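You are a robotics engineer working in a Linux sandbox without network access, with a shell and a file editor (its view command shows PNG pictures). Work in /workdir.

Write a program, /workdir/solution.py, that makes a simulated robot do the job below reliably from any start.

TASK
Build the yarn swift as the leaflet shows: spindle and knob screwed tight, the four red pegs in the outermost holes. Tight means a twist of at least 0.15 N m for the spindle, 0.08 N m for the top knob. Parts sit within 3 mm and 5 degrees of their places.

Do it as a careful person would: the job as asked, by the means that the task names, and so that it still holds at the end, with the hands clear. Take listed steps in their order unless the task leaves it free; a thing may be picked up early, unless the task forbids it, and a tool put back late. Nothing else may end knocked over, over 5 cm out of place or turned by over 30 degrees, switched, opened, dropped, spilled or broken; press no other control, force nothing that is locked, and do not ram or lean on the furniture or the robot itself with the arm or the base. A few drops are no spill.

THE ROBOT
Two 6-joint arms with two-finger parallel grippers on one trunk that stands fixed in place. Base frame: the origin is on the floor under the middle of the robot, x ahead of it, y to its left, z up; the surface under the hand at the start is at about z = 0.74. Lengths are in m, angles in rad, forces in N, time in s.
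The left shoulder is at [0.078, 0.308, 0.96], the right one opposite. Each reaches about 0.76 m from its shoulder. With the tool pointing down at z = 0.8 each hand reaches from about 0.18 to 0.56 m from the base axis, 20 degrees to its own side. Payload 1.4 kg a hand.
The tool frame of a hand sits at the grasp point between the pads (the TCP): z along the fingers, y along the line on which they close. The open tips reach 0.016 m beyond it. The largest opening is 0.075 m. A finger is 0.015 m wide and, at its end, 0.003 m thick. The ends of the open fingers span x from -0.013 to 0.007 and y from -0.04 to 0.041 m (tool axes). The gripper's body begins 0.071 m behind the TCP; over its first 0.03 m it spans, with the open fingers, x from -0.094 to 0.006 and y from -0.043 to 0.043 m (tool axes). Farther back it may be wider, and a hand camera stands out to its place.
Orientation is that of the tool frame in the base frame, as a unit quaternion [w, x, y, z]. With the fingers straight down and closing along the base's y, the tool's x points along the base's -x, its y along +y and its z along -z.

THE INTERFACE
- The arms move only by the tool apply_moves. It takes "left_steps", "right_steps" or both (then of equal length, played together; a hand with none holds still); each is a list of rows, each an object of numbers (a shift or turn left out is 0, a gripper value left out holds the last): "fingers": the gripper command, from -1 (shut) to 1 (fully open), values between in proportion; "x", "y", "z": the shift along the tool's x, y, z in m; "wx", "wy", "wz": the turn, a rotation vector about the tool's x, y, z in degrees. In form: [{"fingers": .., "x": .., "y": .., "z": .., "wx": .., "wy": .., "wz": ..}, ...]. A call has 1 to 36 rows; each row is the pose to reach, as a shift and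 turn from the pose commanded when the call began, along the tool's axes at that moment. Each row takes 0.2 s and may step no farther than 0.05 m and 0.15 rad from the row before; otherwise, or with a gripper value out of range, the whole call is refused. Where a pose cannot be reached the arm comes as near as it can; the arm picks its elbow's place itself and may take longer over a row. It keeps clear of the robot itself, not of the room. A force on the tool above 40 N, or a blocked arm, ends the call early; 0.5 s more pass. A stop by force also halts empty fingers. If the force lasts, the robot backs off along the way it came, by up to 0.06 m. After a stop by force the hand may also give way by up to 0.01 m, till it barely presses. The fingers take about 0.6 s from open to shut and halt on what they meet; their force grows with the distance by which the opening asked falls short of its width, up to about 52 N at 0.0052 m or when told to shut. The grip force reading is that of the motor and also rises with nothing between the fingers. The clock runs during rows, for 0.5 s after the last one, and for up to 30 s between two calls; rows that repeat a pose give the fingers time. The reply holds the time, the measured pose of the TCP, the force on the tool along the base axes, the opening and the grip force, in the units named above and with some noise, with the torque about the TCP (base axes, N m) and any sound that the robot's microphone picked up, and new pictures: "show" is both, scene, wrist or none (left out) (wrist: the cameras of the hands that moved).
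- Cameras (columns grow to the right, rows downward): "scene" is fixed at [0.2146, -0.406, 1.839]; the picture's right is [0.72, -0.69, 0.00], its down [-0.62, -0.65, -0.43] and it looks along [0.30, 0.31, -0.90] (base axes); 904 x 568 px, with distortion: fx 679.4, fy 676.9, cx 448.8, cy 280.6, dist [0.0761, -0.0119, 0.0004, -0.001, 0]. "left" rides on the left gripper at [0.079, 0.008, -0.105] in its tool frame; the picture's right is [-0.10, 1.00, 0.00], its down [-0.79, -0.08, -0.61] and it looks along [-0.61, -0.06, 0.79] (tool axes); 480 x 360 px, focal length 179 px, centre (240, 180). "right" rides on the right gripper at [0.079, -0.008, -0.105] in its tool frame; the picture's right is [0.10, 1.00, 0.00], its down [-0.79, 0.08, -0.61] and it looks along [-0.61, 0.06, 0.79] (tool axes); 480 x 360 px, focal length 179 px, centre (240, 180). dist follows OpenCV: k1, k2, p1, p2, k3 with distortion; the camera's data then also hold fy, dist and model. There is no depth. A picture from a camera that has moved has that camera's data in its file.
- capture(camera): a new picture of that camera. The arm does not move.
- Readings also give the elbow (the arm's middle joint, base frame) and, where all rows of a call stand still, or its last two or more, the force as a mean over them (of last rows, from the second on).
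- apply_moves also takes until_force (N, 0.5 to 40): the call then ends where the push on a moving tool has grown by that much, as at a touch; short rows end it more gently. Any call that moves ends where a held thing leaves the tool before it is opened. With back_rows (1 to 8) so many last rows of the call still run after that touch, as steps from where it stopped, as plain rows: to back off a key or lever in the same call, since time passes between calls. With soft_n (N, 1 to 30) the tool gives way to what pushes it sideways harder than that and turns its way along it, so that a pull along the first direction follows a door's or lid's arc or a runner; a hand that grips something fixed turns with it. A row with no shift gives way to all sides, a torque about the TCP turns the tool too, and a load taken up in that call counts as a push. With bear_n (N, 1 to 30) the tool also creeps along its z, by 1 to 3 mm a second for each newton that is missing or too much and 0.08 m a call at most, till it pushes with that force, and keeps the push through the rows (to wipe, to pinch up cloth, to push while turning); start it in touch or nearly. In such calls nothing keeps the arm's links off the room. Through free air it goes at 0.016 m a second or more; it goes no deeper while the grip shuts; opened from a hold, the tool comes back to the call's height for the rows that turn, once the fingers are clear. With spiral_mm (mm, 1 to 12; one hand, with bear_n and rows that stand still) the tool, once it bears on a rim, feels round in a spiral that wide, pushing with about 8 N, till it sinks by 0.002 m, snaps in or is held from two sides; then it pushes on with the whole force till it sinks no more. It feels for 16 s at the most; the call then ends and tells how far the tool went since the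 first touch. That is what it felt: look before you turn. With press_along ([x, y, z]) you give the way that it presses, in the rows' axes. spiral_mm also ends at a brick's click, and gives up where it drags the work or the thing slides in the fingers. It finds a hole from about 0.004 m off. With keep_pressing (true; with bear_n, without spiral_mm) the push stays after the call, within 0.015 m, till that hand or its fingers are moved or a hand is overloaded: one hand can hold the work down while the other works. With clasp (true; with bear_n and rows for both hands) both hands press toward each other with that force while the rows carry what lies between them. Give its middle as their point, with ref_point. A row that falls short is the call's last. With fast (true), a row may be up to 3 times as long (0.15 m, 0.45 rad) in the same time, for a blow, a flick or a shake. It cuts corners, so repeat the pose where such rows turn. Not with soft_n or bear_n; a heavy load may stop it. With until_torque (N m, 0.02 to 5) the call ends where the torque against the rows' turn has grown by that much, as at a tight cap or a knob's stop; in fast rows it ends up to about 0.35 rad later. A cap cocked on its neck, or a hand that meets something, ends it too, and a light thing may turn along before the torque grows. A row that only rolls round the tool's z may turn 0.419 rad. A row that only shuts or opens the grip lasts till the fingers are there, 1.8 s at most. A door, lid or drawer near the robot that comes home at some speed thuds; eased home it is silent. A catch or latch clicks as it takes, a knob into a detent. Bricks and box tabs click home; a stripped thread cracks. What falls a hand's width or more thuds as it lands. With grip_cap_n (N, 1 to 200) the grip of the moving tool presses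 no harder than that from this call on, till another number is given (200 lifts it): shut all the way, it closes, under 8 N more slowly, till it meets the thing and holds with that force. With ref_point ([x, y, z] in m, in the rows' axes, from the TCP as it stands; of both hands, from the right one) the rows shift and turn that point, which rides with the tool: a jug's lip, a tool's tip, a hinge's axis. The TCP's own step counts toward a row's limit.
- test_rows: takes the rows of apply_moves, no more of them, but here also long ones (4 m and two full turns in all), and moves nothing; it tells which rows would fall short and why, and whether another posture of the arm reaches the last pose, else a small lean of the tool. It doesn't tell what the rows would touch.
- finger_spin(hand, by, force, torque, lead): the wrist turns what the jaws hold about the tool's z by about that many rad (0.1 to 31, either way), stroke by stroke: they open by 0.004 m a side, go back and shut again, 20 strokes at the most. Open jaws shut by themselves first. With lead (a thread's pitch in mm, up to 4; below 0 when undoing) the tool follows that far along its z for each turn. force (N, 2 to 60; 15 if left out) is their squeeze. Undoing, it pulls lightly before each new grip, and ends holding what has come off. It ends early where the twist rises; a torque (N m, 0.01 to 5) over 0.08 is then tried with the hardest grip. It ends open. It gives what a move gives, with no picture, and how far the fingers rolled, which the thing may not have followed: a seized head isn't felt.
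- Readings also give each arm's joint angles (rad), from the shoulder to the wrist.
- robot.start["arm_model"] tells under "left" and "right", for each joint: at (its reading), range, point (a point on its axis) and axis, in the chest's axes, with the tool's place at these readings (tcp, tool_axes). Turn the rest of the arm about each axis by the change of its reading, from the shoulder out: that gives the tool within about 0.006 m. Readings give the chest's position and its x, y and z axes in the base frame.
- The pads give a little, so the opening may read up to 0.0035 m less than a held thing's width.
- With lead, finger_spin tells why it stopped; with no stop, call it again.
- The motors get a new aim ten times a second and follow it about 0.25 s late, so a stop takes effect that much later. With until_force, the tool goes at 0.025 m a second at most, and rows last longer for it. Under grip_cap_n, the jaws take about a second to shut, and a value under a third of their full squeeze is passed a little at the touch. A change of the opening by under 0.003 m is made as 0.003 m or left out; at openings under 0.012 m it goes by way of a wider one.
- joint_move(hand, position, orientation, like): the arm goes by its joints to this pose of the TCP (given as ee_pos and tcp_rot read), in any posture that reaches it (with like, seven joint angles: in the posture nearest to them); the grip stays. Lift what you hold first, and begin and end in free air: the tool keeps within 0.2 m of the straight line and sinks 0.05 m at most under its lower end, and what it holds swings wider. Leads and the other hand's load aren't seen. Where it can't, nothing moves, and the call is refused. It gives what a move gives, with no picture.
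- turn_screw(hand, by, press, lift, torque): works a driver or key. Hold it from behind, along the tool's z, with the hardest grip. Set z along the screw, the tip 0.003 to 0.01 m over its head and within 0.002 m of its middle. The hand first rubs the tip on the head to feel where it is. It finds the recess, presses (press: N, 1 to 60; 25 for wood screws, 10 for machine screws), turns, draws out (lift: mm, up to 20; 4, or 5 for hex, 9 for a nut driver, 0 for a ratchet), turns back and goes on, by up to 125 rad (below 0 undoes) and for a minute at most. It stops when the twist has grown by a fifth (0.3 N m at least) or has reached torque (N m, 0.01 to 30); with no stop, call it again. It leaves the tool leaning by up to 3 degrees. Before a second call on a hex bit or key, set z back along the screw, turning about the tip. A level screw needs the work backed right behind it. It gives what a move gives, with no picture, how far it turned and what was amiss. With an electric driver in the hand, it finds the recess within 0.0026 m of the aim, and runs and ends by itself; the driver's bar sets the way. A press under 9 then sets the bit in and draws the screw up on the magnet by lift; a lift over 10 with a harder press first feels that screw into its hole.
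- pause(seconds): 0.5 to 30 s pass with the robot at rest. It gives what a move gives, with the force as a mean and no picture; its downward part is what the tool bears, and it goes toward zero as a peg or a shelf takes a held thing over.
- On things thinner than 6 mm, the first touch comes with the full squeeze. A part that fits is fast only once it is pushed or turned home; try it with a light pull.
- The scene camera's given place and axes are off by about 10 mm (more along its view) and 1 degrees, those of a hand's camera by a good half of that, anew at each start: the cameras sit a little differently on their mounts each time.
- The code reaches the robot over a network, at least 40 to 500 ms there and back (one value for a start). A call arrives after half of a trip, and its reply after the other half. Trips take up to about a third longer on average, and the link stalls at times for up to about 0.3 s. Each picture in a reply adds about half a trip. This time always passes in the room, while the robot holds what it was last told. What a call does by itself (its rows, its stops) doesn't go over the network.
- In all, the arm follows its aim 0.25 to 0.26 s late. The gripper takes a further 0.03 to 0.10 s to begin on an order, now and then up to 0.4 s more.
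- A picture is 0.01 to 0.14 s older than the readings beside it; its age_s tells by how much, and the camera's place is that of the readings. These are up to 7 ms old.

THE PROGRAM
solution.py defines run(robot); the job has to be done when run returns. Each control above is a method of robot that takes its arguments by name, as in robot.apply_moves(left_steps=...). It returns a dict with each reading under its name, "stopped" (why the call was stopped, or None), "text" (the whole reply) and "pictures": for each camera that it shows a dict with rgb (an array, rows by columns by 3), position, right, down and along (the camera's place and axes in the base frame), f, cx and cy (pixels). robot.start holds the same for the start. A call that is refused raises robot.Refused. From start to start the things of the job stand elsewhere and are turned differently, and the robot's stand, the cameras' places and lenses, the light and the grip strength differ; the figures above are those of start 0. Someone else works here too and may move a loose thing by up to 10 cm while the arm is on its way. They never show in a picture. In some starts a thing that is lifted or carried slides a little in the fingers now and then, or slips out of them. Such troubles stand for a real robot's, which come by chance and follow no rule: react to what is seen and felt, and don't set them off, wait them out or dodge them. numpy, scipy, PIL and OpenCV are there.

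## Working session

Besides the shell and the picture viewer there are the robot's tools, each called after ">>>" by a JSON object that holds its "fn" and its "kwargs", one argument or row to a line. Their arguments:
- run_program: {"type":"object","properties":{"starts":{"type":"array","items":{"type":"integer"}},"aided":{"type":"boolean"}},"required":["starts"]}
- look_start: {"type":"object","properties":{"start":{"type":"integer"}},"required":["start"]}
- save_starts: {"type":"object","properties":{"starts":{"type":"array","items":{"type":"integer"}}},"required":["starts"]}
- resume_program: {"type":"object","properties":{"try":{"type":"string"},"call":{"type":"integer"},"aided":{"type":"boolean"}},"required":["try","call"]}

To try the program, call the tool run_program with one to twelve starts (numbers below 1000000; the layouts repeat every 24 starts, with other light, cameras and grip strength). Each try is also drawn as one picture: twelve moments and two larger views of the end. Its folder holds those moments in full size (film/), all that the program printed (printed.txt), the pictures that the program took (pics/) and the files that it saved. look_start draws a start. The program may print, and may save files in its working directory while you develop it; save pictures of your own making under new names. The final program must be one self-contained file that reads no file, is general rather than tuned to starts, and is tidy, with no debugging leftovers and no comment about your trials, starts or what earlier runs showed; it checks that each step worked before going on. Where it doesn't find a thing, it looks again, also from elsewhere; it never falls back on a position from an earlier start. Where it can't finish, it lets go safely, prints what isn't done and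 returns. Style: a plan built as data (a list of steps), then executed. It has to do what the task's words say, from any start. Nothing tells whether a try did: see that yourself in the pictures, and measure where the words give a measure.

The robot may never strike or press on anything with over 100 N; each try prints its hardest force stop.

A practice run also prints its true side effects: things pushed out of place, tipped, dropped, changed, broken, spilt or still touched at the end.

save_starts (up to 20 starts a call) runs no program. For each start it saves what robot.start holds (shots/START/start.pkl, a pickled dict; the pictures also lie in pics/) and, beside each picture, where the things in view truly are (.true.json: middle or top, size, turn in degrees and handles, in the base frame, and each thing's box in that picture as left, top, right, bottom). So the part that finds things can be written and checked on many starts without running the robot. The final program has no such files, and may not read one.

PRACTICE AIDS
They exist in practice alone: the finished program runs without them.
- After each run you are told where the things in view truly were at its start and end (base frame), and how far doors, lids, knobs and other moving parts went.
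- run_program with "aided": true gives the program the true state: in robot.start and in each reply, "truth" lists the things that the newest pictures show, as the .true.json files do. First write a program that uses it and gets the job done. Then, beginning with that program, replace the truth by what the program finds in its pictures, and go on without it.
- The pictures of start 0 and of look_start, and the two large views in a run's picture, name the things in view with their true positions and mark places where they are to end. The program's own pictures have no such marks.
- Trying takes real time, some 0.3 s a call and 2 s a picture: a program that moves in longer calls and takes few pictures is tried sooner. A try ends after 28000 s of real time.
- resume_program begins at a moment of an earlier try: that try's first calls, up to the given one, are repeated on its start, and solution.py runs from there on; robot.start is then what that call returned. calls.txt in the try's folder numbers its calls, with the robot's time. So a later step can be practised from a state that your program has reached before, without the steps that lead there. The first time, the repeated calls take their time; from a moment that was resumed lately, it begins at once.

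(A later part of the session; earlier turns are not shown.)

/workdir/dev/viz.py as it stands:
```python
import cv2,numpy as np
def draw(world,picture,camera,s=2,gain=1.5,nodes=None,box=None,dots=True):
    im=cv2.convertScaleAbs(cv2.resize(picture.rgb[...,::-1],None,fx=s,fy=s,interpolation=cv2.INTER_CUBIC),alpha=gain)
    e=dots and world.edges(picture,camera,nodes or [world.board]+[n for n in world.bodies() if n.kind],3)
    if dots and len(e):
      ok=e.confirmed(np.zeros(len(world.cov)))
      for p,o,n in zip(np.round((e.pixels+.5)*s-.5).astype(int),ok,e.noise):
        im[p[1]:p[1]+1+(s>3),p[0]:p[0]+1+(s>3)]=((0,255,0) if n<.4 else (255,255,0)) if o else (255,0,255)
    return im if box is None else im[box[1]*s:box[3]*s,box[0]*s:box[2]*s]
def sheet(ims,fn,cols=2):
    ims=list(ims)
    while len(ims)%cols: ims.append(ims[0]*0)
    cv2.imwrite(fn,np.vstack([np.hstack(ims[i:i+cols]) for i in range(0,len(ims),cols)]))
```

```bash
cd /workdir && cat src/a_geometry.py src/b_shapes.py
```

```text
"""Builds the yarn swift of the leaflet with two arms, guided by the cameras on the hands.

One Kalman filter holds the poses of all parts and the errors of the arms and their cameras. It is
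corrected by matching the edges of simple solids to each picture. The steps in PLAN use it to grasp,
carry, fit and screw the parts, and each step checks its result before the next one begins.
"""
from contextlib import suppress
from dataclasses import dataclass, replace
from functools import cached_property
from itertools import product

import cv2
import numpy as np
from scipy.spatial.transform import Rotation

MM = 1e-3
DEG = np.pi / 180
UP = np.array([0.0, 0.0, 1.0])


class Trouble(Exception):
    """A step did not work out."""


class Lost(Trouble):
    """A part is not where it was thought to be."""

    def __init__(self, part):
        super().__init__(f"the {part.name} is not where it was")
        self.part = part


# ---------------------------------------------------------------------------------------------
# Frames
# ---------------------------------------------------------------------------------------------

def rx(angle):
    c, s = np.cos(angle), np.sin(angle)
    return np.array([[1, 0, 0], [0, c, -s], [0, s, c]])


def ry(angle):
    c, s = np.cos(angle), np.sin(angle)
    return np.array([[c, 0, s], [0, 1, 0], [-s, 0, c]])


def rz(angle):
    c, s = np.cos(angle), np.sin(angle)
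    return np.array([[c, -s, 0], [s, c, 0], [0, 0, 1]])


def frame(position=(0, 0, 0), rotation=np.eye(3)):
    pose = np.eye(4)
    pose[:3, :3], pose[:3, 3] = rotation, position
    return pose


def flat(x=0.0, y=0.0, z=0.0, yaw=0.0):
    return frame((x, y, z), rz(yaw))


def inv(pose):
    return frame(-pose[:3, 3] @ pose[:3, :3], pose[:3, :3].T)


def apply(pose, points):
    return np.asarray(points) @ pose[:3, :3].T + pose[:3, 3]


def nudge(step):
    """The pose that a shift and a rotation vector stand for."""
    return frame(step[:3], cv2.Rodrigues(np.array(step[3:], float))[0])


def twist(pose):
    """The shift and the rotation vector of a pose."""
    return np.r_[pose[:3, 3], Rotation.from_matrix(pose[:3, :3]).as_rotvec()]


def adjoint(pose):
    """Takes a small twist in a frame's own axes to the axes of its parent."""
    result = np.zeros((6, 6))
    result[:3, :3] = result[3:, 3:] = pose[:3, :3]
    result[:3, 3:] = np.cross(pose[:3, 3], pose[:3, :3].T).T
    return result


def unit(vectors):
    return vectors / np.maximum(np.linalg.norm(vectors, axis=-1, keepdims=True), 1e-12)


def wrap(angle, period=2 * np.pi):
    return (angle + period / 2) % period - period / 2


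def yaw_of(pose):
    return np.arctan2(pose[1, 0], pose[0, 0])


def spread(x, y, z, about_x, about_y, about_z):
    """Standard deviations of a pose, given in mm and degrees."""
    return np.array([x * MM, y * MM, z * MM, about_x * DEG, about_y * DEG, about_z * DEG])


def doubt(*sigmas):
    """The covariance of a pose with these standard deviations."""
    return np.diag(spread(*sigmas) ** 2)


# ---------------------------------------------------------------------------------------------
# Arm kinematics
# ---------------------------------------------------------------------------------------------

SIDES = {"left": 1, "right": -1}
DOWN = np.diag([-1.0, 1.0, -1.0])
LOWEST = np.array([-2.5, -1.53, 0.5, -1.53, -1.5, -2.05])
HIGHEST = np.array([2.5, 2.05, 3.05, 1.535, 1.5, 2.05])
UPPER_ARM, FOREARM, ELBOW_BEND = 0.264, np.hypot(0.245, 0.06), np.arctan2(0.06, 0.245)
LINKS = np.array([[0, 0, 0], [0.02, 0, 0], [0, 0, UPPER_ARM], [0.245, 0, 0.06], [0, 0, -0.074], [0, 0, 0]])
WRIST_TO_TOOL = np.array([-0.044, 0, -0.1663])


def shoulder(side):
    return np.array([0.06, 0.3 * SIDES[side], 0.96])


def pointing(yaw, lean):
    """The tool's axes with the fingers down, tilted by lean toward the heading yaw."""
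    return rz(yaw) @ ry(-lean) @ DOWN


def forward(side, angles):
    """The tool's pose and, as columns, the twist that each joint gives it."""
    point, axes, screws = shoulder(side), np.eye(3), np.zeros((6, 6))
    turns = angles - np.array([0, 0, 1, 1, 0, 0]) * np.pi / 2
    for joint, about in enumerate((2, 1, 1, 1, 0, 2)):
        point = point + axes @ LINKS[joint]
        screws[:3, joint], screws[3:, joint] = point, axes[:, about]
        axes = axes @ (rx, ry, rz)[about](turns[joint])
    screws[:3] = np.cross(screws[:3].T, screws[3:].T).T
    return frame(point + axes @ WRIST_TO_TOOL, axes @ DOWN), screws


def backward(side, poses):
    """The joint angles for one tool pose or an array of them; a straight elbow where out of reach."""
    axes = poses[..., :3, :3] @ DOWN
    x, y, z = np.moveaxis(poses[..., :3, 3] - axes @ WRIST_TO_TOOL - shoulder(side), -1, 0)
    heading = np.arctan2(y, x)
    c, s = np.cos(heading)[..., None], np.sin(heading)[..., None]
    ahead, across = c * axes[..., 0, :] + s * axes[..., 1, :], c * axes[..., 1, :] - s * axes[..., 0, :]
    pitch = np.arctan2(ahead[..., 2], axes[..., 2, 2])
    out = np.hypot(x, y) - LINKS[1, 0] - LINKS[4, 2] * np.sin(pitch)
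    up = z - LINKS[4, 2] * np.cos(pitch)
    bend = np.arccos(np.clip((out ** 2 + up ** 2 - UPPER_ARM ** 2 - FOREARM ** 2) / (2 * UPPER_ARM * FOREARM), -1, 1))
    lift = np.arctan2(out, up) - np.arctan2(FOREARM * np.sin(bend), UPPER_ARM + FOREARM * np.cos(bend))
    elbow = bend + ELBOW_BEND
    return np.stack([heading, lift, elbow, pitch + np.pi - lift - elbow,
                     -np.arcsin(across[..., 2]), np.arctan2(across[..., 0], across[..., 1])], -1)


def slack(angles):
    """How far the joint nearest to its limit is from it. A nearly straight elbow soon runs out of way."""
    return np.minimum((angles - LOWEST) * [1, 1, 0.2, 1, 1, 1], HIGHEST - angles).min(-1)


# ---------------------------------------------------------------------------------------------
# Shapes
# ---------------------------------------------------------------------------------------------

UNKNOWN, FELT, TABLE, PINE, WALNUT, RED, WHITE, BRASS, BLACK, STEEL, SHEEN, HOLE, GRIPPER = range(13)
# Brightness, warmth and greenness of each material against the felt, on a logarithmic scale.
COLOURS = np.array([[0, 0, 0], [0, 0, 0], [0.2, 0.13, 0.45], [0.45, 0.65, 0.18], [-0.1, 0.7, -0.05],
                    [-0.1, 1.05, -0.8], [0.85, 0.2, 0.05], [0.2, 1.25, 0.9], [-0.6, 0.1, 0],
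                    [0, 0.1, 0], [0.5, 0.1, 0], [-2, 0, 0], [-2, 0.05, 0]])
OUTER_HOLE, HOLE_PITCH = 0.19, 0.035


class Shape:
    """The convex solids and the sharp edges of a thing, given in mm in its own frame."""

    def __init__(self):
        self.lofts, self.cones, self.holes, self.lines, self.solids = [], [], [], [], []

    def line(self, *corners):
        for start, end in zip(corners, corners[1:]):
            self.lines.append(self.dotted(np.array(start) * MM, np.array(end) * MM))
        return self

    @staticmethod
    def dotted(start, end):
        count = max(1, int(np.linalg.norm(end - start) / MM))
        step = (end - start) / count
        return start + np.outer(np.arange(count) + 0.5, step), np.tile(step, (count, 1))

    def circle(self, x, z, radius):
        count = 4 * max(8, int(1.5 * radius))
        for quarter in np.split((np.arange(count) + 0.5) * 2 * np.pi / count, 4):
            c, s = radius * np.cos(quarter), radius * np.sin(quarter)
            self.lines.append((np.c_[x + c, s, z + 0 * c] * MM, np.c_[-s, c, 0 * c] * 2 * np.pi / count * MM))
        return self

    def loft(self, low, high, material):
        """The solid between two level rectangles, each given as (x0, x1, y0, y1, z)."""
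        low, high = np.array(low) * MM, np.array(high) * MM
        signs = np.array([-1, 1, -1, 1])
        slopes = (high[:4] - low[:4]) / (high[4] - low[4])
        normals = np.vstack([signs[:, None] * np.c_[[1, 1, 0, 0], [0, 0, 1, 1], -slopes], -UP, UP])
        limits = np.r_[signs * (low[:4] - slopes * low[4]), -low[4], high[4]]
        self.lofts.append((normals, limits, material))
        self.solids.append(np.array([point for x0, x1, y0, y1, z in np.linspace(low, high, 4)
                                     for point in product(np.linspace(x0, x1, 2 + int((x1 - x0) / 0.02)),
                                                          np.linspace(y0, y1, 2 + int((y1 - y0) / 0.02)), [z])]))
        return self

    def box(self, x, y, z, material):
        return self.loft((*x, *y, z[0]), (*x, *y, z[1]), material)

    def outline(self, corners, y):
        """The edges of a prism with these (x, z) corners."""
        for (x0, z0), (x1, z1) in zip(corners, corners[1:] + corners[:1]):
            self.line((x1, y[0], z1), (x0, y[0], z0), (x0, y[1], z0), (x1, y[1], z1))
        return self

    def block(self, x, y, z, material):
        return self.box(x, y, z, material).outline([(x[0], z[0]), (x[1], z[0]), (x[1], z[1]), (x[0], z[1])], y)

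    def lathe(self, profile, material):
        """A round solid about z with these (radius, z) corners."""
        for (r0, z0), (r1, z1) in zip(profile, profile[1:]):
            if z1 > z0:
                self.cones.append((np.array([z0, z1, r0, r1]) * MM, material))
                self.solids.append(np.array([(r * np.cos(angle), r * np.sin(angle), z) for r, z in ((r0, z0), (r1, z1))
                                             for angle in np.arange(0, 360, 30) * DEG]) * MM)
        for radius, z in profile:
            self.circle(0, z, radius)
        return self

    def hole(self, x, z, radius):
        self.holes.append(np.array([x, z, radius]) * MM)
        return self.circle(x, z, radius)

    @cached_property
    def cloud(self):
        return np.vstack(self.solids)

    @cached_property
    def corners(self):
        return np.array(list(product(*zip(self.cloud.min(0) - MM, self.cloud.max(0) + MM))))

    def edges(self, eye):
        """Points on the edges as seen from eye, their steps along the edge and the edge's number."""
        lines = list(self.lines)
        for (z0, z1, r0, r1), _ in self.cones:
            sine = (r0 + (r1 - r0) * (eye[2] - z0) / (z1 - z0)) / max(np.hypot(eye[0], eye[1]), 1e-9)
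            if abs(sine) < 1:
                for angle in np.arctan2(eye[1], eye[0]) + np.array([1, -1]) * np.arccos(sine):
                    out = np.array([np.cos(angle), np.sin(angle), 0])
                    lines.append(self.dotted(r0 * out + z0 * UP, r1 * out + z1 * UP))
        points, steps = zip(*lines)
        return np.vstack(points), np.vstack(steps), np.repeat(np.arange(len(lines)), [len(p) for p in points])

    def cast(self, eye, rays):
        """The depth, material and normal of the first surface on each ray from eye."""
        depth, material, normal = np.full(len(rays), np.inf), np.zeros(len(rays), int), np.zeros(rays.shape)

        def record(reached, hit, stuff):
            hit &= (reached > 0) & (reached < depth)
            depth[hit], material[hit] = reached[hit], stuff
            return hit

        with np.errstate(all="ignore"):
            for normals, limits, stuff in self.lofts:
                rate = normals @ rays.T
                crossing = (limits - normals @ eye)[:, None] / rate
                entries = np.where(rate < 0, crossing, -np.inf)
                entry = entries.max(0)
                hit = record(entry, entry <= np.where(rate >= 0, crossing, np.inf).min(0), stuff)
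                normal[hit] = unit(normals)[entries[:, hit].argmax(0)]
            for (z0, z1, r0, r1), stuff in self.cones:
                slope = (r1 - r0) / (z1 - z0)
                level = r0 + slope * (eye[2] - z0)
                a = rays[:, 0] ** 2 + rays[:, 1] ** 2 - (slope * rays[:, 2]) ** 2
                b = rays[:, :2] @ eye[:2] - level * slope * rays[:, 2]
                entry = (-b - np.sqrt(b * b - a * (eye[:2] @ eye[:2] - level ** 2))) / a
                hit = record(entry, abs(eye[2] + entry * rays[:, 2] - (z0 + z1) / 2) <= (z1 - z0) / 2, stuff)
                outward = unit(eye[:2] + entry[hit, None] * rays[hit, :2])
                normal[hit] = unit(np.c_[outward, np.full(len(outward), -slope)])
                for z, radius, facing in ((z0, r0, -1), (z1, r1, 1)):
                    if (eye[2] - z) * facing > 0:
                        entry = (z - eye[2]) / rays[:, 2]
                        off = np.hypot(eye[0] + entry * rays[:, 0], eye[1] + entry * rays[:, 1])
                        normal[record(entry, off <= radius, stuff)] = facing * UP
            spots = eye + depth[:, None] * rays
            for x, z, radius in self.holes:
                material[(abs(spots[:, 2] - z) < 1e-5) & (np.hypot(spots[:, 0] - x, spots[:, 1]) < radius)] = HOLE
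        return depth, material, normal


def lapped_bar(length, width, height, material, notch_up):
    """A bar along x with a half-lap notch that takes another of its kind."""
    end, notch, half, y = length / 2, width / 2 + 0.5, height / 2, (-width / 2, width / 2)
    whole, cut = (0, height) if notch_up else (height, 0)
    shape = Shape().box((-end, -notch), y, (0, height), material).box((notch, end), y, (0, height), material)
    shape.box((-notch, notch), y, sorted((whole, half)), material)
    return shape.outline([(-end, whole), (end, whole), (end, cut), (notch, cut), (notch, half),
                          (-notch, half), (-notch, cut), (-end, cut)], y)


def long_arm(notch_up):
    shape = lapped_bar(420, 28.2, 18, PINE, notch_up).hole(0, 9 if notch_up else 18, 5.7)
    for x in (OUTER_HOLE - HOLE_PITCH * np.arange(3)) / MM:
        shape.hole(x, 18, 5).hole(-x, 18, 5)
    return shape


def finger(sign):
    """A finger in the tool's axes, with its gripping face at y = 0."""
    sections = [(-65, -94, 25), (-48.5, -70, 23.4), (-14, -27, 8.75), (1.5, -18.2, 5.2), (16, -5.3, 2.9)]
    rectangles = [(back, 6, *sorted((0, sign * thick)), z) for z, back, thick in sections]
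    shape = Shape()
    for low, high in zip(rectangles, rectangles[1:]):
        shape.loft(low, high, GRIPPER)
    shape.line(*[(6, sign * thick, z) for z, _, thick in sections[1:]])
    return shape.line(*[(back, 0, z) for z, back, _ in sections[2:]])


FINGERS = {sign: finger(sign) for sign in (1, -1)}
PALM = Shape().box((-94, 7), (-45, 45), (-102, -56), GRIPPER).box((-80, -8), (-36, 36), (-200, -102), GRIPPER)
CAMERA = Shape().box((-16, 16), (-16, 16), (-32, -1), GRIPPER)
BOARD_X, BOARD_Y, BOARD_THICKNESS = 0.18, 0.37, 0.008
BOARD = Shape().block((-180, 180), (-370, 370), (-8, 0), FELT)
TABLE_TOP = Shape().box((-215, 400), (-520, 620), (-30, -8), TABLE)
# The holders that are fixed to the board, with their places on it.
HOLDERS = {
    "peg block": (flat(0.095, 0.2975), Shape().block((-55, 55), (-47.5, 47.5), (0, 14), PINE)),
    "spindle holder": (flat(0.13, 0.19), Shape().lathe([(20, 0), (20, 11)], PINE)),
    "washer pin": (flat(-0.125, -0.27), Shape().lathe([(7, 0), (7, 9), (3.5, 9), (3.5, 17)], PINE)),
}
PEG_SEATS = [HOLDERS["peg block"][0] @ flat(x * MM, y * MM) for x in (-35, 35) for y in (-27.5, 27.5)]
# The room that is left to the leaflet behind the board and to the cloths beside it.
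KEEP_OUT = Shape().box((-170, 120), (385, 650), (-8, 50), UNKNOWN)
for rise in range(0, 260, 30):
    KEEP_OUT.box((200 + rise / 2, 450), (-600, -35), (-8, rise + 15), UNKNOWN)
TRUNK = Shape().box((100, 150), (-560, 560), (740, 855), UNKNOWN)
PLAY = 0.014    # how much wider than a part the fingers open for it


@dataclass(frozen=True)
class Grip:
    """How the fingers hold an upright thing. Lengths are in mm, heights count from its underside."""
    girth: float            # how wide it is between the fingers
    tips: float             # the height of the fingertips
    waist: float            # the height of the middle of the grip
    offsets: tuple = (0,)   # how far along it from its middle the grip may lie

    @property
    def opening(self):
        return self.girth * MM + PLAY

    def fits(self, opening):
        return -4 < opening / MM - self.girth < 2.5


@dataclass(frozen=True)
class Kind:
    """A sort of thing. Lengths are in mm."""
    shape: Shape
    material: int
    length: float           # its outline from above ...
    width: float
    level: float            # ... at the height where that shows best
    grip: Grip
    weight: float = 0       # in N

    @property
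    def round(self):
        return self.length == self.width


FOOT = (WALNUT, 240, 40, 14, Grip(40, 3, 11, (-55, -38, 38, 55)), 1.3)
ARM = (PINE, 420, 28, 13, Grip(28, 2.5, 10, (-70, -50, -34, 34, 50, 70)), 1.1)
KINDS = {
    "studded foot": Kind(lapped_bar(240, 40, 20, WALNUT, True).lathe([(3, 10), (3, 31)], STEEL), *FOOT),
    "cross foot": Kind(lapped_bar(240, 40, 20, WALNUT, False).hole(0, 20, 3.6), *FOOT),
    "lower arm": Kind(long_arm(True), *ARM),
    "upper arm": Kind(long_arm(False), *ARM),
    "collar": Kind(Shape().lathe([(22, 0), (22, 40)], WALNUT).hole(0, 40, 5.4),
                   WALNUT, 44, 44, 22, Grip(44, 10, 24), 0.4),
    "ring": Kind(Shape().lathe([(17, 0), (17, 8)], WHITE).hole(0, 8, 5.4),
                 WHITE, 34, 34, 8, Grip(34, 1, 5)),
    "washer": Kind(Shape().lathe([(13.4, 0), (13.4, 3)], BRASS),
                   BRASS, 27, 27, 2, Grip(27, -0.5, 1.5)),
    "knob": Kind(Shape().lathe([(15, 0), (15, 11), (13.8, 15), (9, 18), (1, 19)], BLACK),
                 BLACK, 30, 30, 9, Grip(30, 2, 8)),
    "spindle": Kind(Shape().lathe([(10, 0), (10, 19.7)], STEEL).lathe([(10, 19.7), (4.9, 25.5)], SHEEN)
                    .lathe([(4.9, 25.5), (4.9, 70), (2.8, 70), (2.8, 80)], STEEL),
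                    STEEL, 20, 20, 20, Grip(10, 34, 50), 0.8),
    "peg": Kind(Shape().lathe([(4.5, 0), (4.5, 20), (7, 23), (5.8, 79.5), (8, 87), (7.5, 93.5), (5.5, 96)], RED),
                RED, 15, 15, 90, Grip(13, 54, 70)),
}
```

```bash
cd /workdir && cat src/e_planning.py; cat dev/harness.py
```

```text
# ---------------------------------------------------------------------------------------------
# Planning
# ---------------------------------------------------------------------------------------------

LEANS = np.arange(0, 41, 5) * DEG
ROLLS = np.array([0, 5, -5, 10, -10, 15, -15]) * DEG
STROKE_STEP = 7 * DEG
SAG = 0.01      # the extra room under a carried part, in case it slides in the fingers


class Terrain:
    """The height of the things on the table, each widened by a margin."""
    CELL, CORNER, SIZE = 0.002, np.array([-0.5, -0.85]), np.array([500, 850])

    def __init__(self, world, margin, without=()):
        solids = KEEP_OUT.solids + [apply(world.trunk.world(), TRUNK.cloud)]
        solids += [apply(node.world(), solid) for node in world.bodies() for solid in node.shape.solids
                   if node.under(world.board) and not any(map(node.under, without))]
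        heights = np.full(self.SIZE, -BOARD_THICKNESS, np.float32)
        for solid in sorted(solids, key=lambda points: points[:, 2].max()):
            cv2.fillConvexPoly(heights, cv2.convexHull(self.cells(solid)[:, ::-1].copy()), float(solid[:, 2].max()))
        size = 2 * round(margin / self.CELL) + 1
        self.heights = cv2.dilate(heights, cv2.getStructuringElement(cv2.MORPH_ELLIPSE, (size, size)))

    @classmethod
    def for_travel(cls, world):
        """A wide berth for everything, and for what is not found yet, wherever it may be."""
        terrain, unfound = cls(world, 0.012), [node for node in world.nodes if node.kind and not node.found()]
        tops = [apply(node.world(), node.shape.cloud)[:, 2].max() for node in unfound]
        terrain.heights = np.maximum(terrain.heights, max(tops, default=-1) - 0.01)
        return terrain

    def cells(self, points):
        return np.clip(np.round((points[..., :2] - self.CORNER) / self.CELL), 0, self.SIZE - 1).astype(np.int32)

    def clearance(self, poses, cloud):
        """How high the lowest point of a cloud is over the terrain, for each of its poses."""
        points = cloud @ np.swapaxes(poses[..., :3, :3], -1, -2) + poses[..., None, :3, 3]
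        cells = self.cells(points)
        return (points[..., 2] - self.heights[cells[..., 0], cells[..., 1]]).min(-1)


def outward(hand, point):
    """The heading from a hand's shoulder to a point."""
    x, y, _ = point - apply(hand.stand.world(), shoulder(hand.side))
    return np.arctan2(y, x)


def leaning_out(hand, pose):
    """The joint angles for a pose, with the tool leaned outward as far as its reach asks for."""
    heading = rz(outward(hand, pose[:3, 3]))
    angles = hand.angles(np.array([frame(pose[:3, 3], heading @ ry(-lean) @ heading.T @ pose[:3, :3])
                                   for lean in np.arange(0, 45, 1.5) * DEG]))
    return angles[np.argmax(np.minimum(slack(angles), 0.035))]


def within_reach(hand, pose):
    return hand.pose_at(leaning_out(hand, pose))


def way_to(hand, goal):
    """Joint angles that lead a hand and its load up, across and down to a pose, as low as is safe."""
    terrain, start, cloud = Terrain.for_travel(hand.world), hand.pose, hand.cloud(max(hand.opening, 0.06))
    if hand.held:
        load = apply(inv(start) @ raised(hand.held.world(), -SAG), hand.held.shape.cloud)
        cloud = np.vstack([hand.cloud(hand.opening), load])
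    for height in np.arange(min(start[2, 3], goal[2, 3]), 0.32, 0.012):
        tops = [raised(pose, max(height - pose[2, 3], 0)) for pose in (start, goal)]
        up, over = (leaning_out(hand, pose) for pose in tops)
        across = up + np.outer(eased(3 + int(abs(over - up).max() / 0.075)), over - up)
        if terrain.clearance(np.array([hand.pose_at(angles) for angles in [up, *across]]), cloud).min() > 0.012:
            break
    else:
        raise Trouble(f"the {hand.side} hand has no free way")
    rise, fall = ([leaning_out(hand, pose) for pose in line(a, b, eased(3 + int(abs(b - a)[2, 3] / 0.02)))]
                  if abs(b - a)[2, 3] > MM else [] for a, b in ((start, tops[0]), (tops[1], goal)))
    return [*rise, *across, *fall]


def vantages(hand, point, distances, turns):
    """Poses from which a hand's camera sees a point in front of the fingers, the easiest first."""
    sights = [np.array([-np.sin(0.35), 0, np.cos(0.35)]) * distance + hand.camera.pose[:3, 3] for distance in distances]
    axes = [pointing(outward(hand, point) + turn * DEG, lean * DEG) for turn in turns for lean in range(-5, 50, 5)]
    poses = np.array([frame(point - rotation @ sight, rotation) for sight in sights for rotation in axes])
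    free = Terrain.for_travel(hand.world).clearance(poses, hand.cloud(WIDEST)) > 0.02
    return poses[free & hand.reaches(poses, WIDEST, 0.06)]


def side_vantage(hand, busy, point):
    """The pose, clear of the busy hand, from which a hand best sees how far a point is from the busy one's camera."""
    aside = rz(outward(busy, point) + SIDES[hand.side] * np.pi / 2)[:, 0]
    border = max((apply(busy.pose, busy.cloud(busy.opening)) @ aside).max(), point @ aside + 0.05) + 0.04
    depth = unit(point - busy.camera.world()[:3, 3])

    def merit(pose):
        ray = point - apply(pose, hand.camera.pose[:3, 3])
        return np.linalg.norm(np.cross(ray, depth)) / (ray @ ray)

    def clear(pose):
        way = map(hand.pose_at, np.linspace(hand.tool.angles, hand.angles(pose), 12)[1:])
        wrists = (np.linalg.norm(apply(passed - busy.pose, -DOWN @ WRIST_TO_TOOL)) for passed in way)
        return (apply(pose, hand.cloud(WIDEST)) @ aside).min() > border and min(wrists) > 0.21

    poses = vantages(hand, point, np.arange(0.2, 0.45, 0.04), (0, 20, -20, 40, -40))
    return next(filter(clear, sorted(poses, key=merit, reverse=True)), None)


def holding(grip, lean, offset=0, roll=0):
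    """The tool's pose in the frame of a part that it holds. A roll lasts only till the fingers close."""
    height = grip.tips + 16 * np.cos(lean) + 6 * np.sin(lean)
    waist = max(grip.waist, grip.tips + 6 * np.sin(lean) + 2)
    pivot = frame(np.array([offset, 0, waist + abs(np.sin(roll)) * grip.opening / MM / 2]) * MM, rx(roll))
    return pivot @ frame(np.array([-np.tan(lean), 0, 1]) * (height - waist) * MM, pointing(0, lean))


def turns(kind):
    """The turns about its own z that leave a part the same."""
    return np.array([flat(yaw=yaw * DEG) for yaw in range(0, 360, 10 if kind.round else 180)])


class Room:
    """Rates tool poses by how freely a hand stands there and at some height over them."""

    def __init__(self, world, without=()):
        self.tight, self.wide = (Terrain(world, margin, without) for margin in (0.003, 0.009))

    def strain(self, hand, poses, opening, rise):
        fine, cloud = hand.reaches(poses, opening, 0.04), hand.cloud(opening)
        near, strain = poses[fine], np.full(fine.shape, np.inf)
        angles = hand.angles(np.stack([near, raised(near, rise)]))
        spare = slack(angles).min(0)
        strain[fine] = (0.25 * angles[0, :, 5] ** 2 + 0.05 / np.maximum(spare, 0.04)
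                        + (self.wide.clearance(near, cloud[cloud[:, 2] < -0.05]) < 0.008)
                        + np.where((spare > 0.04) & (self.tight.clearance(near, cloud) > -2.5 * MM), 0, np.inf))
        return strain


class Holds:
    """For each hand and each way to hold a part at a pose: the easiest tool pose, and how hard that is."""

    def __init__(self, hands, kind, pose, room, rise, rolls=(0,), only=None):
        ways = list(product(LEANS, kind.grip.offsets))
        holds = np.array([[holding(kind.grip, *way, roll) for roll in rolls] for way in ways])
        costs = [(lean / (40 * DEG)) ** 2 + (offset / 100) ** 2 + 0.15 * (offset < 0) for lean, offset in ways]
        awkward = np.add.outer(costs, np.repeat(np.square(rolls) / (7 * DEG) ** 2, len(turns(kind))))
        if only is not None:
            holds, awkward = only[None, None], 0
        poses = (pose @ turns(kind) @ holds[:, :, None]).reshape(len(holds), -1, 4, 4)
        strains = np.array([awkward + room.strain(hand, poses, kind.grip.opening, rise) for hand in hands])
        self.hands, self.strain = hands, strains.min(2)
        self.poses = poses[np.arange(len(holds)), strains.argmin(2)]


class Carry:
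    """The easiest way for one hand to take a part at one place and put it at another."""

    def __init__(self, start, goal):
        strains = start.strain + goal.strain
        best = np.unravel_index(strains.argmin(), strains.shape)
        self.strain, self.hand = strains[best], start.hands[best[0]]
        self.take, self.put = start.poses[best], goal.poses[best]


def free_places(world, part, near):
    """Poses on the board where a part can lie with room around it, the nearest to a point first."""
    grid = product(np.arange(-0.14, 0.15, 0.04), np.arange(-0.33, 0.34, 0.03))
    spots = sorted(grid, key=lambda spot: np.hypot(*(spot - near[:2])))
    poses = np.array([flat(x, y, 0, yaw) for x, y in spots for yaw in ([0] if part.kind.round else [0, np.pi / 2])])
    underside = part.shape.cloud * [1, 1, 0]
    free = Terrain(world, 0.022, [part]).clearance(poses, underside) > -MM
    return [pose for pose in poses[free] if (abs(apply(pose, underside)[:, :2]) < (BOARD_X, BOARD_Y)).all()]


def route(hands, part, goal, hover):
    """The carry that takes a part to its goal, or else to a place where it can be gripped anew; and that place."""
    world, kind = hands[0].world, part.kind
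    room, holders = Room(world, [part]), [hand for hand in hands if hand.held is part]
    first, hold = (holders, inv(part.pose)) if holders else (hands, None)
    start = Holds(first, kind, part.world(), room, 0.03, (0,) if kind.round else ROLLS, hold)
    if holders:
        start.strain[:] = 0
    end = Holds(hands, kind, goal, room, hover + 0.015)
    carry, stop = Carry(start, Holds(first, kind, goal, room, hover + 0.015, only=hold)), None
    strain = carry.strain
    for place in free_places(world, part, goal[:3, 3] * 0.6 + part.world()[:3, 3] * 0.4)[:14] if strain > 4 else ():
        there = Carry(start, Holds(first, kind, place, room, 0.03, only=hold))
        onward = Carry(Holds(hands, kind, place, room, 0.03), end)
        if there.strain + onward.strain < strain:
            carry, stop, strain = there, place, there.strain + onward.strain
    if np.isinf(strain):
        raise Trouble(f"no hand can bring the {part.name} to its place")
    return carry, stop


def longest_stroke(hands, grip, pose, terrain):
    """The hand that can turn a round part at pose the farthest, and its clockwise sweep in the part's frame."""
    best = None, []
    for lean, hand in product(LEANS, hands):
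        heading = outward(hand, pose[:3, 3]) - yaw_of(pose)
        holds = np.array([flat(yaw=heading + step * STROKE_STEP) for step in range(14, -15, -1)]) @ holding(grip, lean)
        free = hand.reaches(pose @ holds, grip.opening, 0.04)
        free &= terrain.clearance(pose @ holds, hand.cloud(grip.opening)) > 0
        for run in np.split(np.arange(len(free)), np.flatnonzero(np.diff(free)) + 1):
            if free[run[0]] and len(run) > len(best[1]) + 1:
                best = hand, holds[run]
    if best[0] is None:
        raise Trouble("no hand has room to turn")
    return best
import pickle,time,sys,os,cv2
import numpy as np
import swift
from viz import draw
np.set_printoptions(precision=2,suppress=True,linewidth=200)
class Logged:
    """robot wrapper that records each call"""
    def __init__(s,robot,n0=0):
        s.robot=robot;s.start=robot.start;s.Refused=robot.Refused;s.log=[];s.n=n0;s.last=robot.start;s.things=[]
        s.note(robot.start)
    def note(s,r):
        if r.get('truth'): s.things=r['truth']
    def __getattr__(s,name):
        if name.startswith('__'): raise AttributeError(name)
        f=getattr(s.robot,name)
        def call(**kw):
            r=f(**kw);s.n+=1;s.log.append((s.n,name,kw,{k:v for k,v in r.items() if k!='pictures'}));s.note(r)
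            if name!='capture':
                s.last=r
                ex=[l for l in r['text'].split('\n') if l and not (':' in l and l.split(':')[0] in r)]
                if ex or r['stopped']: print(f'   [{s.n}]',(r['stopped'] or '').split(': ',1)[-1].replace('; the commanded pose is now the measured one',''),*ex)
            return r
        return call
    def save(s): pickle.dump(s.log,open('log.pkl','wb'))
SHAPES={**{k:v.shape for k,v in swift.KINDS.items()},**{k:v[1] for k,v in swift.HOLDERS.items()},'board':swift.BOARD,'table':swift.TABLE_TOP,'palm':swift.PALM,'cam':swift.CAMERA,'f1':swift.FINGERS[1],'f-1':swift.FINGERS[-1]}
class P(pickle.Pickler):
    def persistent_id(s,o):
        if isinstance(o,Logged): return ('robot','')
        if isinstance(o,type) and o.__name__=='Refused': return ('none','')
        if isinstance(o,swift.Sighting): return ('none','')
        if isinstance(o,swift.Shape): return ('shape',next(k for k,v in SHAPES.items() if v is o))
        if isinstance(o,swift.Kind): return ('kind',next(k for k,v in swift.KINDS.items() if v is o))
        if isinstance(o,swift.Picture): return ('pic',dict(rgb=cv2.imencode('.png',o.rgb.astype(np.uint8))[1].tobytes(),f=o.focal,cx=o.centre[0]+.5,cy=o.centre[1]+.5))
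def dump(o,fn):
    with open(fn,'wb') as f: P(f).dump(o)
def load(fn,robot=None):
    class U(pickle.Unpickler):
        def persistent_load(s,p):
            k,v=p
            if k=='none': return None
            if k=='pic': return swift.Picture(dict(v,rgb=cv2.imdecode(np.frombuffer(v['rgb'],np.uint8),1)))
            return robot if k=='robot' else SHAPES[v] if k=='shape' else swift.KINDS[v]
    return U(open(fn,'rb')).load()
def snap(b,extra=None):
    r=b.hands[0].robot;os.makedirs('snap',exist_ok=True);dump((b,extra),f'snap/{r.n}.pkl');return r.n
def resume(robot,run,n):
    r=Logged(robot,n);b,extra=load(f'/workdir/runs/{run}/snap/{n}.pkl',r);return r,b,extra
def miss(W,k):
    T=ROBOT[0].__dict__.get('seen',{});S=swift
    L=T.get('skein peg' if k.name.startswith('peg') else NAMES.get(k.name,k.name))
    if 'work board' not in T or not L: return ''
    t=T['work board'][0];B=S.flat(*t['centre'][:2],.748,(t['yaw']+90)*S.DEG);c=S.apply(k.world(),(k.shape.cloud.min(0)+k.shape.cloud.max(0))/2)
    e,t=min(((c-S.apply(S.inv(B),t['centre']),t['tilt']) for t in L),key=lambda v:np.linalg.norm(v[0]))
    return f' err{(e*1e3).round().astype(int).tolist()}t{t}/{np.arccos(min(1,k.world()[2,2]))/S.DEG:.0f}'
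def watch(verbose=False):
    """save the state before each observation, for offline replay"""
    orig=swift.World.observe;os.makedirs('obs',exist_ok=True)
    def observe(W,pic,cam,focus=()):
        n=ROBOT[0].n;dump((W,pic,cam,focus),f'obs/{n:04d}.pkl')
        before=cam.parent.world();seen=orig(W,pic,cam,focus)
        if verbose: print(f'   look[{n}] {seen.share:.2f}',*[f'{k.name} {W.of(seen,k).count} {W.of(seen,k).share:.2f}'+(miss(W,k) if isinstance(k.parent,swift.Tool) else '') for k in focus if k.kind])
        return seen
    swift.World.observe=observe
ROBOT=[None];swift.Node.steady=False;swift.Node.play=None
NAMES={'collar':'wooden collar','ring':'bearing ring','washer':'brass washer','knob':'top knob'}
def errors(b,names=None):
    """estimate minus truth, board frame, mm"""
    import swift as S
    r=b.hands[0].robot;T=getattr(r,'seen',{})
    if 'work board' not in T: return ''
    t=T['work board'][0];B=S.flat(*t['centre'][:2],.748,(t['yaw']+90)*S.DEG);out=[]
    for k,p in b.parts.items():
        if not p.known or names and k not in names: continue
        c=(p.shape.cloud.min(0)+p.shape.cloud.max(0))/2;c=S.apply(p.world(),c)
        L=T.get('skein peg' if k.startswith('peg') else NAMES.get(k,k))
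        if L:
            e=min((c-S.apply(S.inv(B),t['centre']) for t in L),key=np.linalg.norm)*1e3;out.append(f'{k[:5]} {e.round().astype(int).tolist()}')
    return ' '.join(out)
def _note(s,r):
    if r.get('truth'):
        tr=r['truth'];tr=tr['things'] if isinstance(tr,dict) else tr
        s.things=tr;d={}
        for t in tr: d.setdefault(t['name'],[]).append(t)
        s.__dict__.setdefault('seen',{}).update(d)
Logged.note=_note
def truth_of(b,name):
    L=b.hands[0].robot.__dict__.get('seen',{}).get('skein peg' if name.startswith('peg') else NAMES.get(name,name),[])
    return [([round(c*1e3) for c in t['centre']],t['yaw'],t['tilt']) for t in L if not name.startswith('peg') or t['centre'][2]>.8 or t['tilt']>3]
def drive(robot,run=None,n=None,stop=None,first=None,verbose=False,fix=None,attempts=None):
    """runs the plan with snapshots and logs; all detail goes to trace.txt, a digest is printed"""
    import traceback,io
    out=sys.stdout;log=open('trace.txt','w',buffering=1);sys.stdout=log
    def say(*a): print(*a);print(*a,file=out)
    if run: robot,b,(k,trouble)=resume(robot,run,n)
    else: robot=Logged(robot);b=swift.Workshop(robot);k=0;trouble=None
    if first is not None: k=first
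    b.__dict__.setdefault('loose',{p for n,p in b.parts.items() if n not in swift.SEATS});b.mishaps=(swift.Trouble,robot.Refused)
    ROBOT[0]=robot;watch(verbose);t0=time.time();digest=[]
    if fix: fix(b)
    try:
        while k<len(swift.PLAN) and k!=stop:
            text,action,args=swift.PLAN[k];ok=False
            for attempt in range(attempts or swift.ATTEMPTS):
                print(f'\n== {k} {text} @{snap(b,(k,trouble))} t={time.time()-t0:.0f}')
                try:
                    if trouble: b.recover(b_trouble(b,trouble),attempt%2==0 and attempt>0)
                    action(b,**args);ok=True;trouble=None;break
                except (swift.Trouble,robot.Refused) as e:
                    trouble=(str(e),getattr(getattr(e,'part',None),'name',None))
                    where=[f.name for f in traceback.extract_tb(e.__traceback__)[1:]]
                    say(f'!! {k} @{robot.n} {e} in {">".join(where)}',truth_of(b,trouble[1] or args.get('part','studded foot')))
            name=args.get('part','lower arm')
            print('\n   truth',truth_of(b,name),'foot',truth_of(b,'studded foot'),errors(b,[name,'studded foot'] if k else None))
            digest.append(f'{k}@{robot.n}/{time.time()-t0:.0f}s')
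            if not ok: say('GAVE UP at',text);break
            k+=1
        snap(b,(k,trouble))
        if k!=stop: b.leave();say('DONE' if k==len(swift.PLAN) else 'LEFT')
    except Exception: say(traceback.format_exc()[-1500:])
    finally: robot.save();say(*digest);sys.stdout=out
def b_trouble(b,t): return swift.Lost(b.parts[t[1]]) if t[1] else swift.Trouble(t[0])
```

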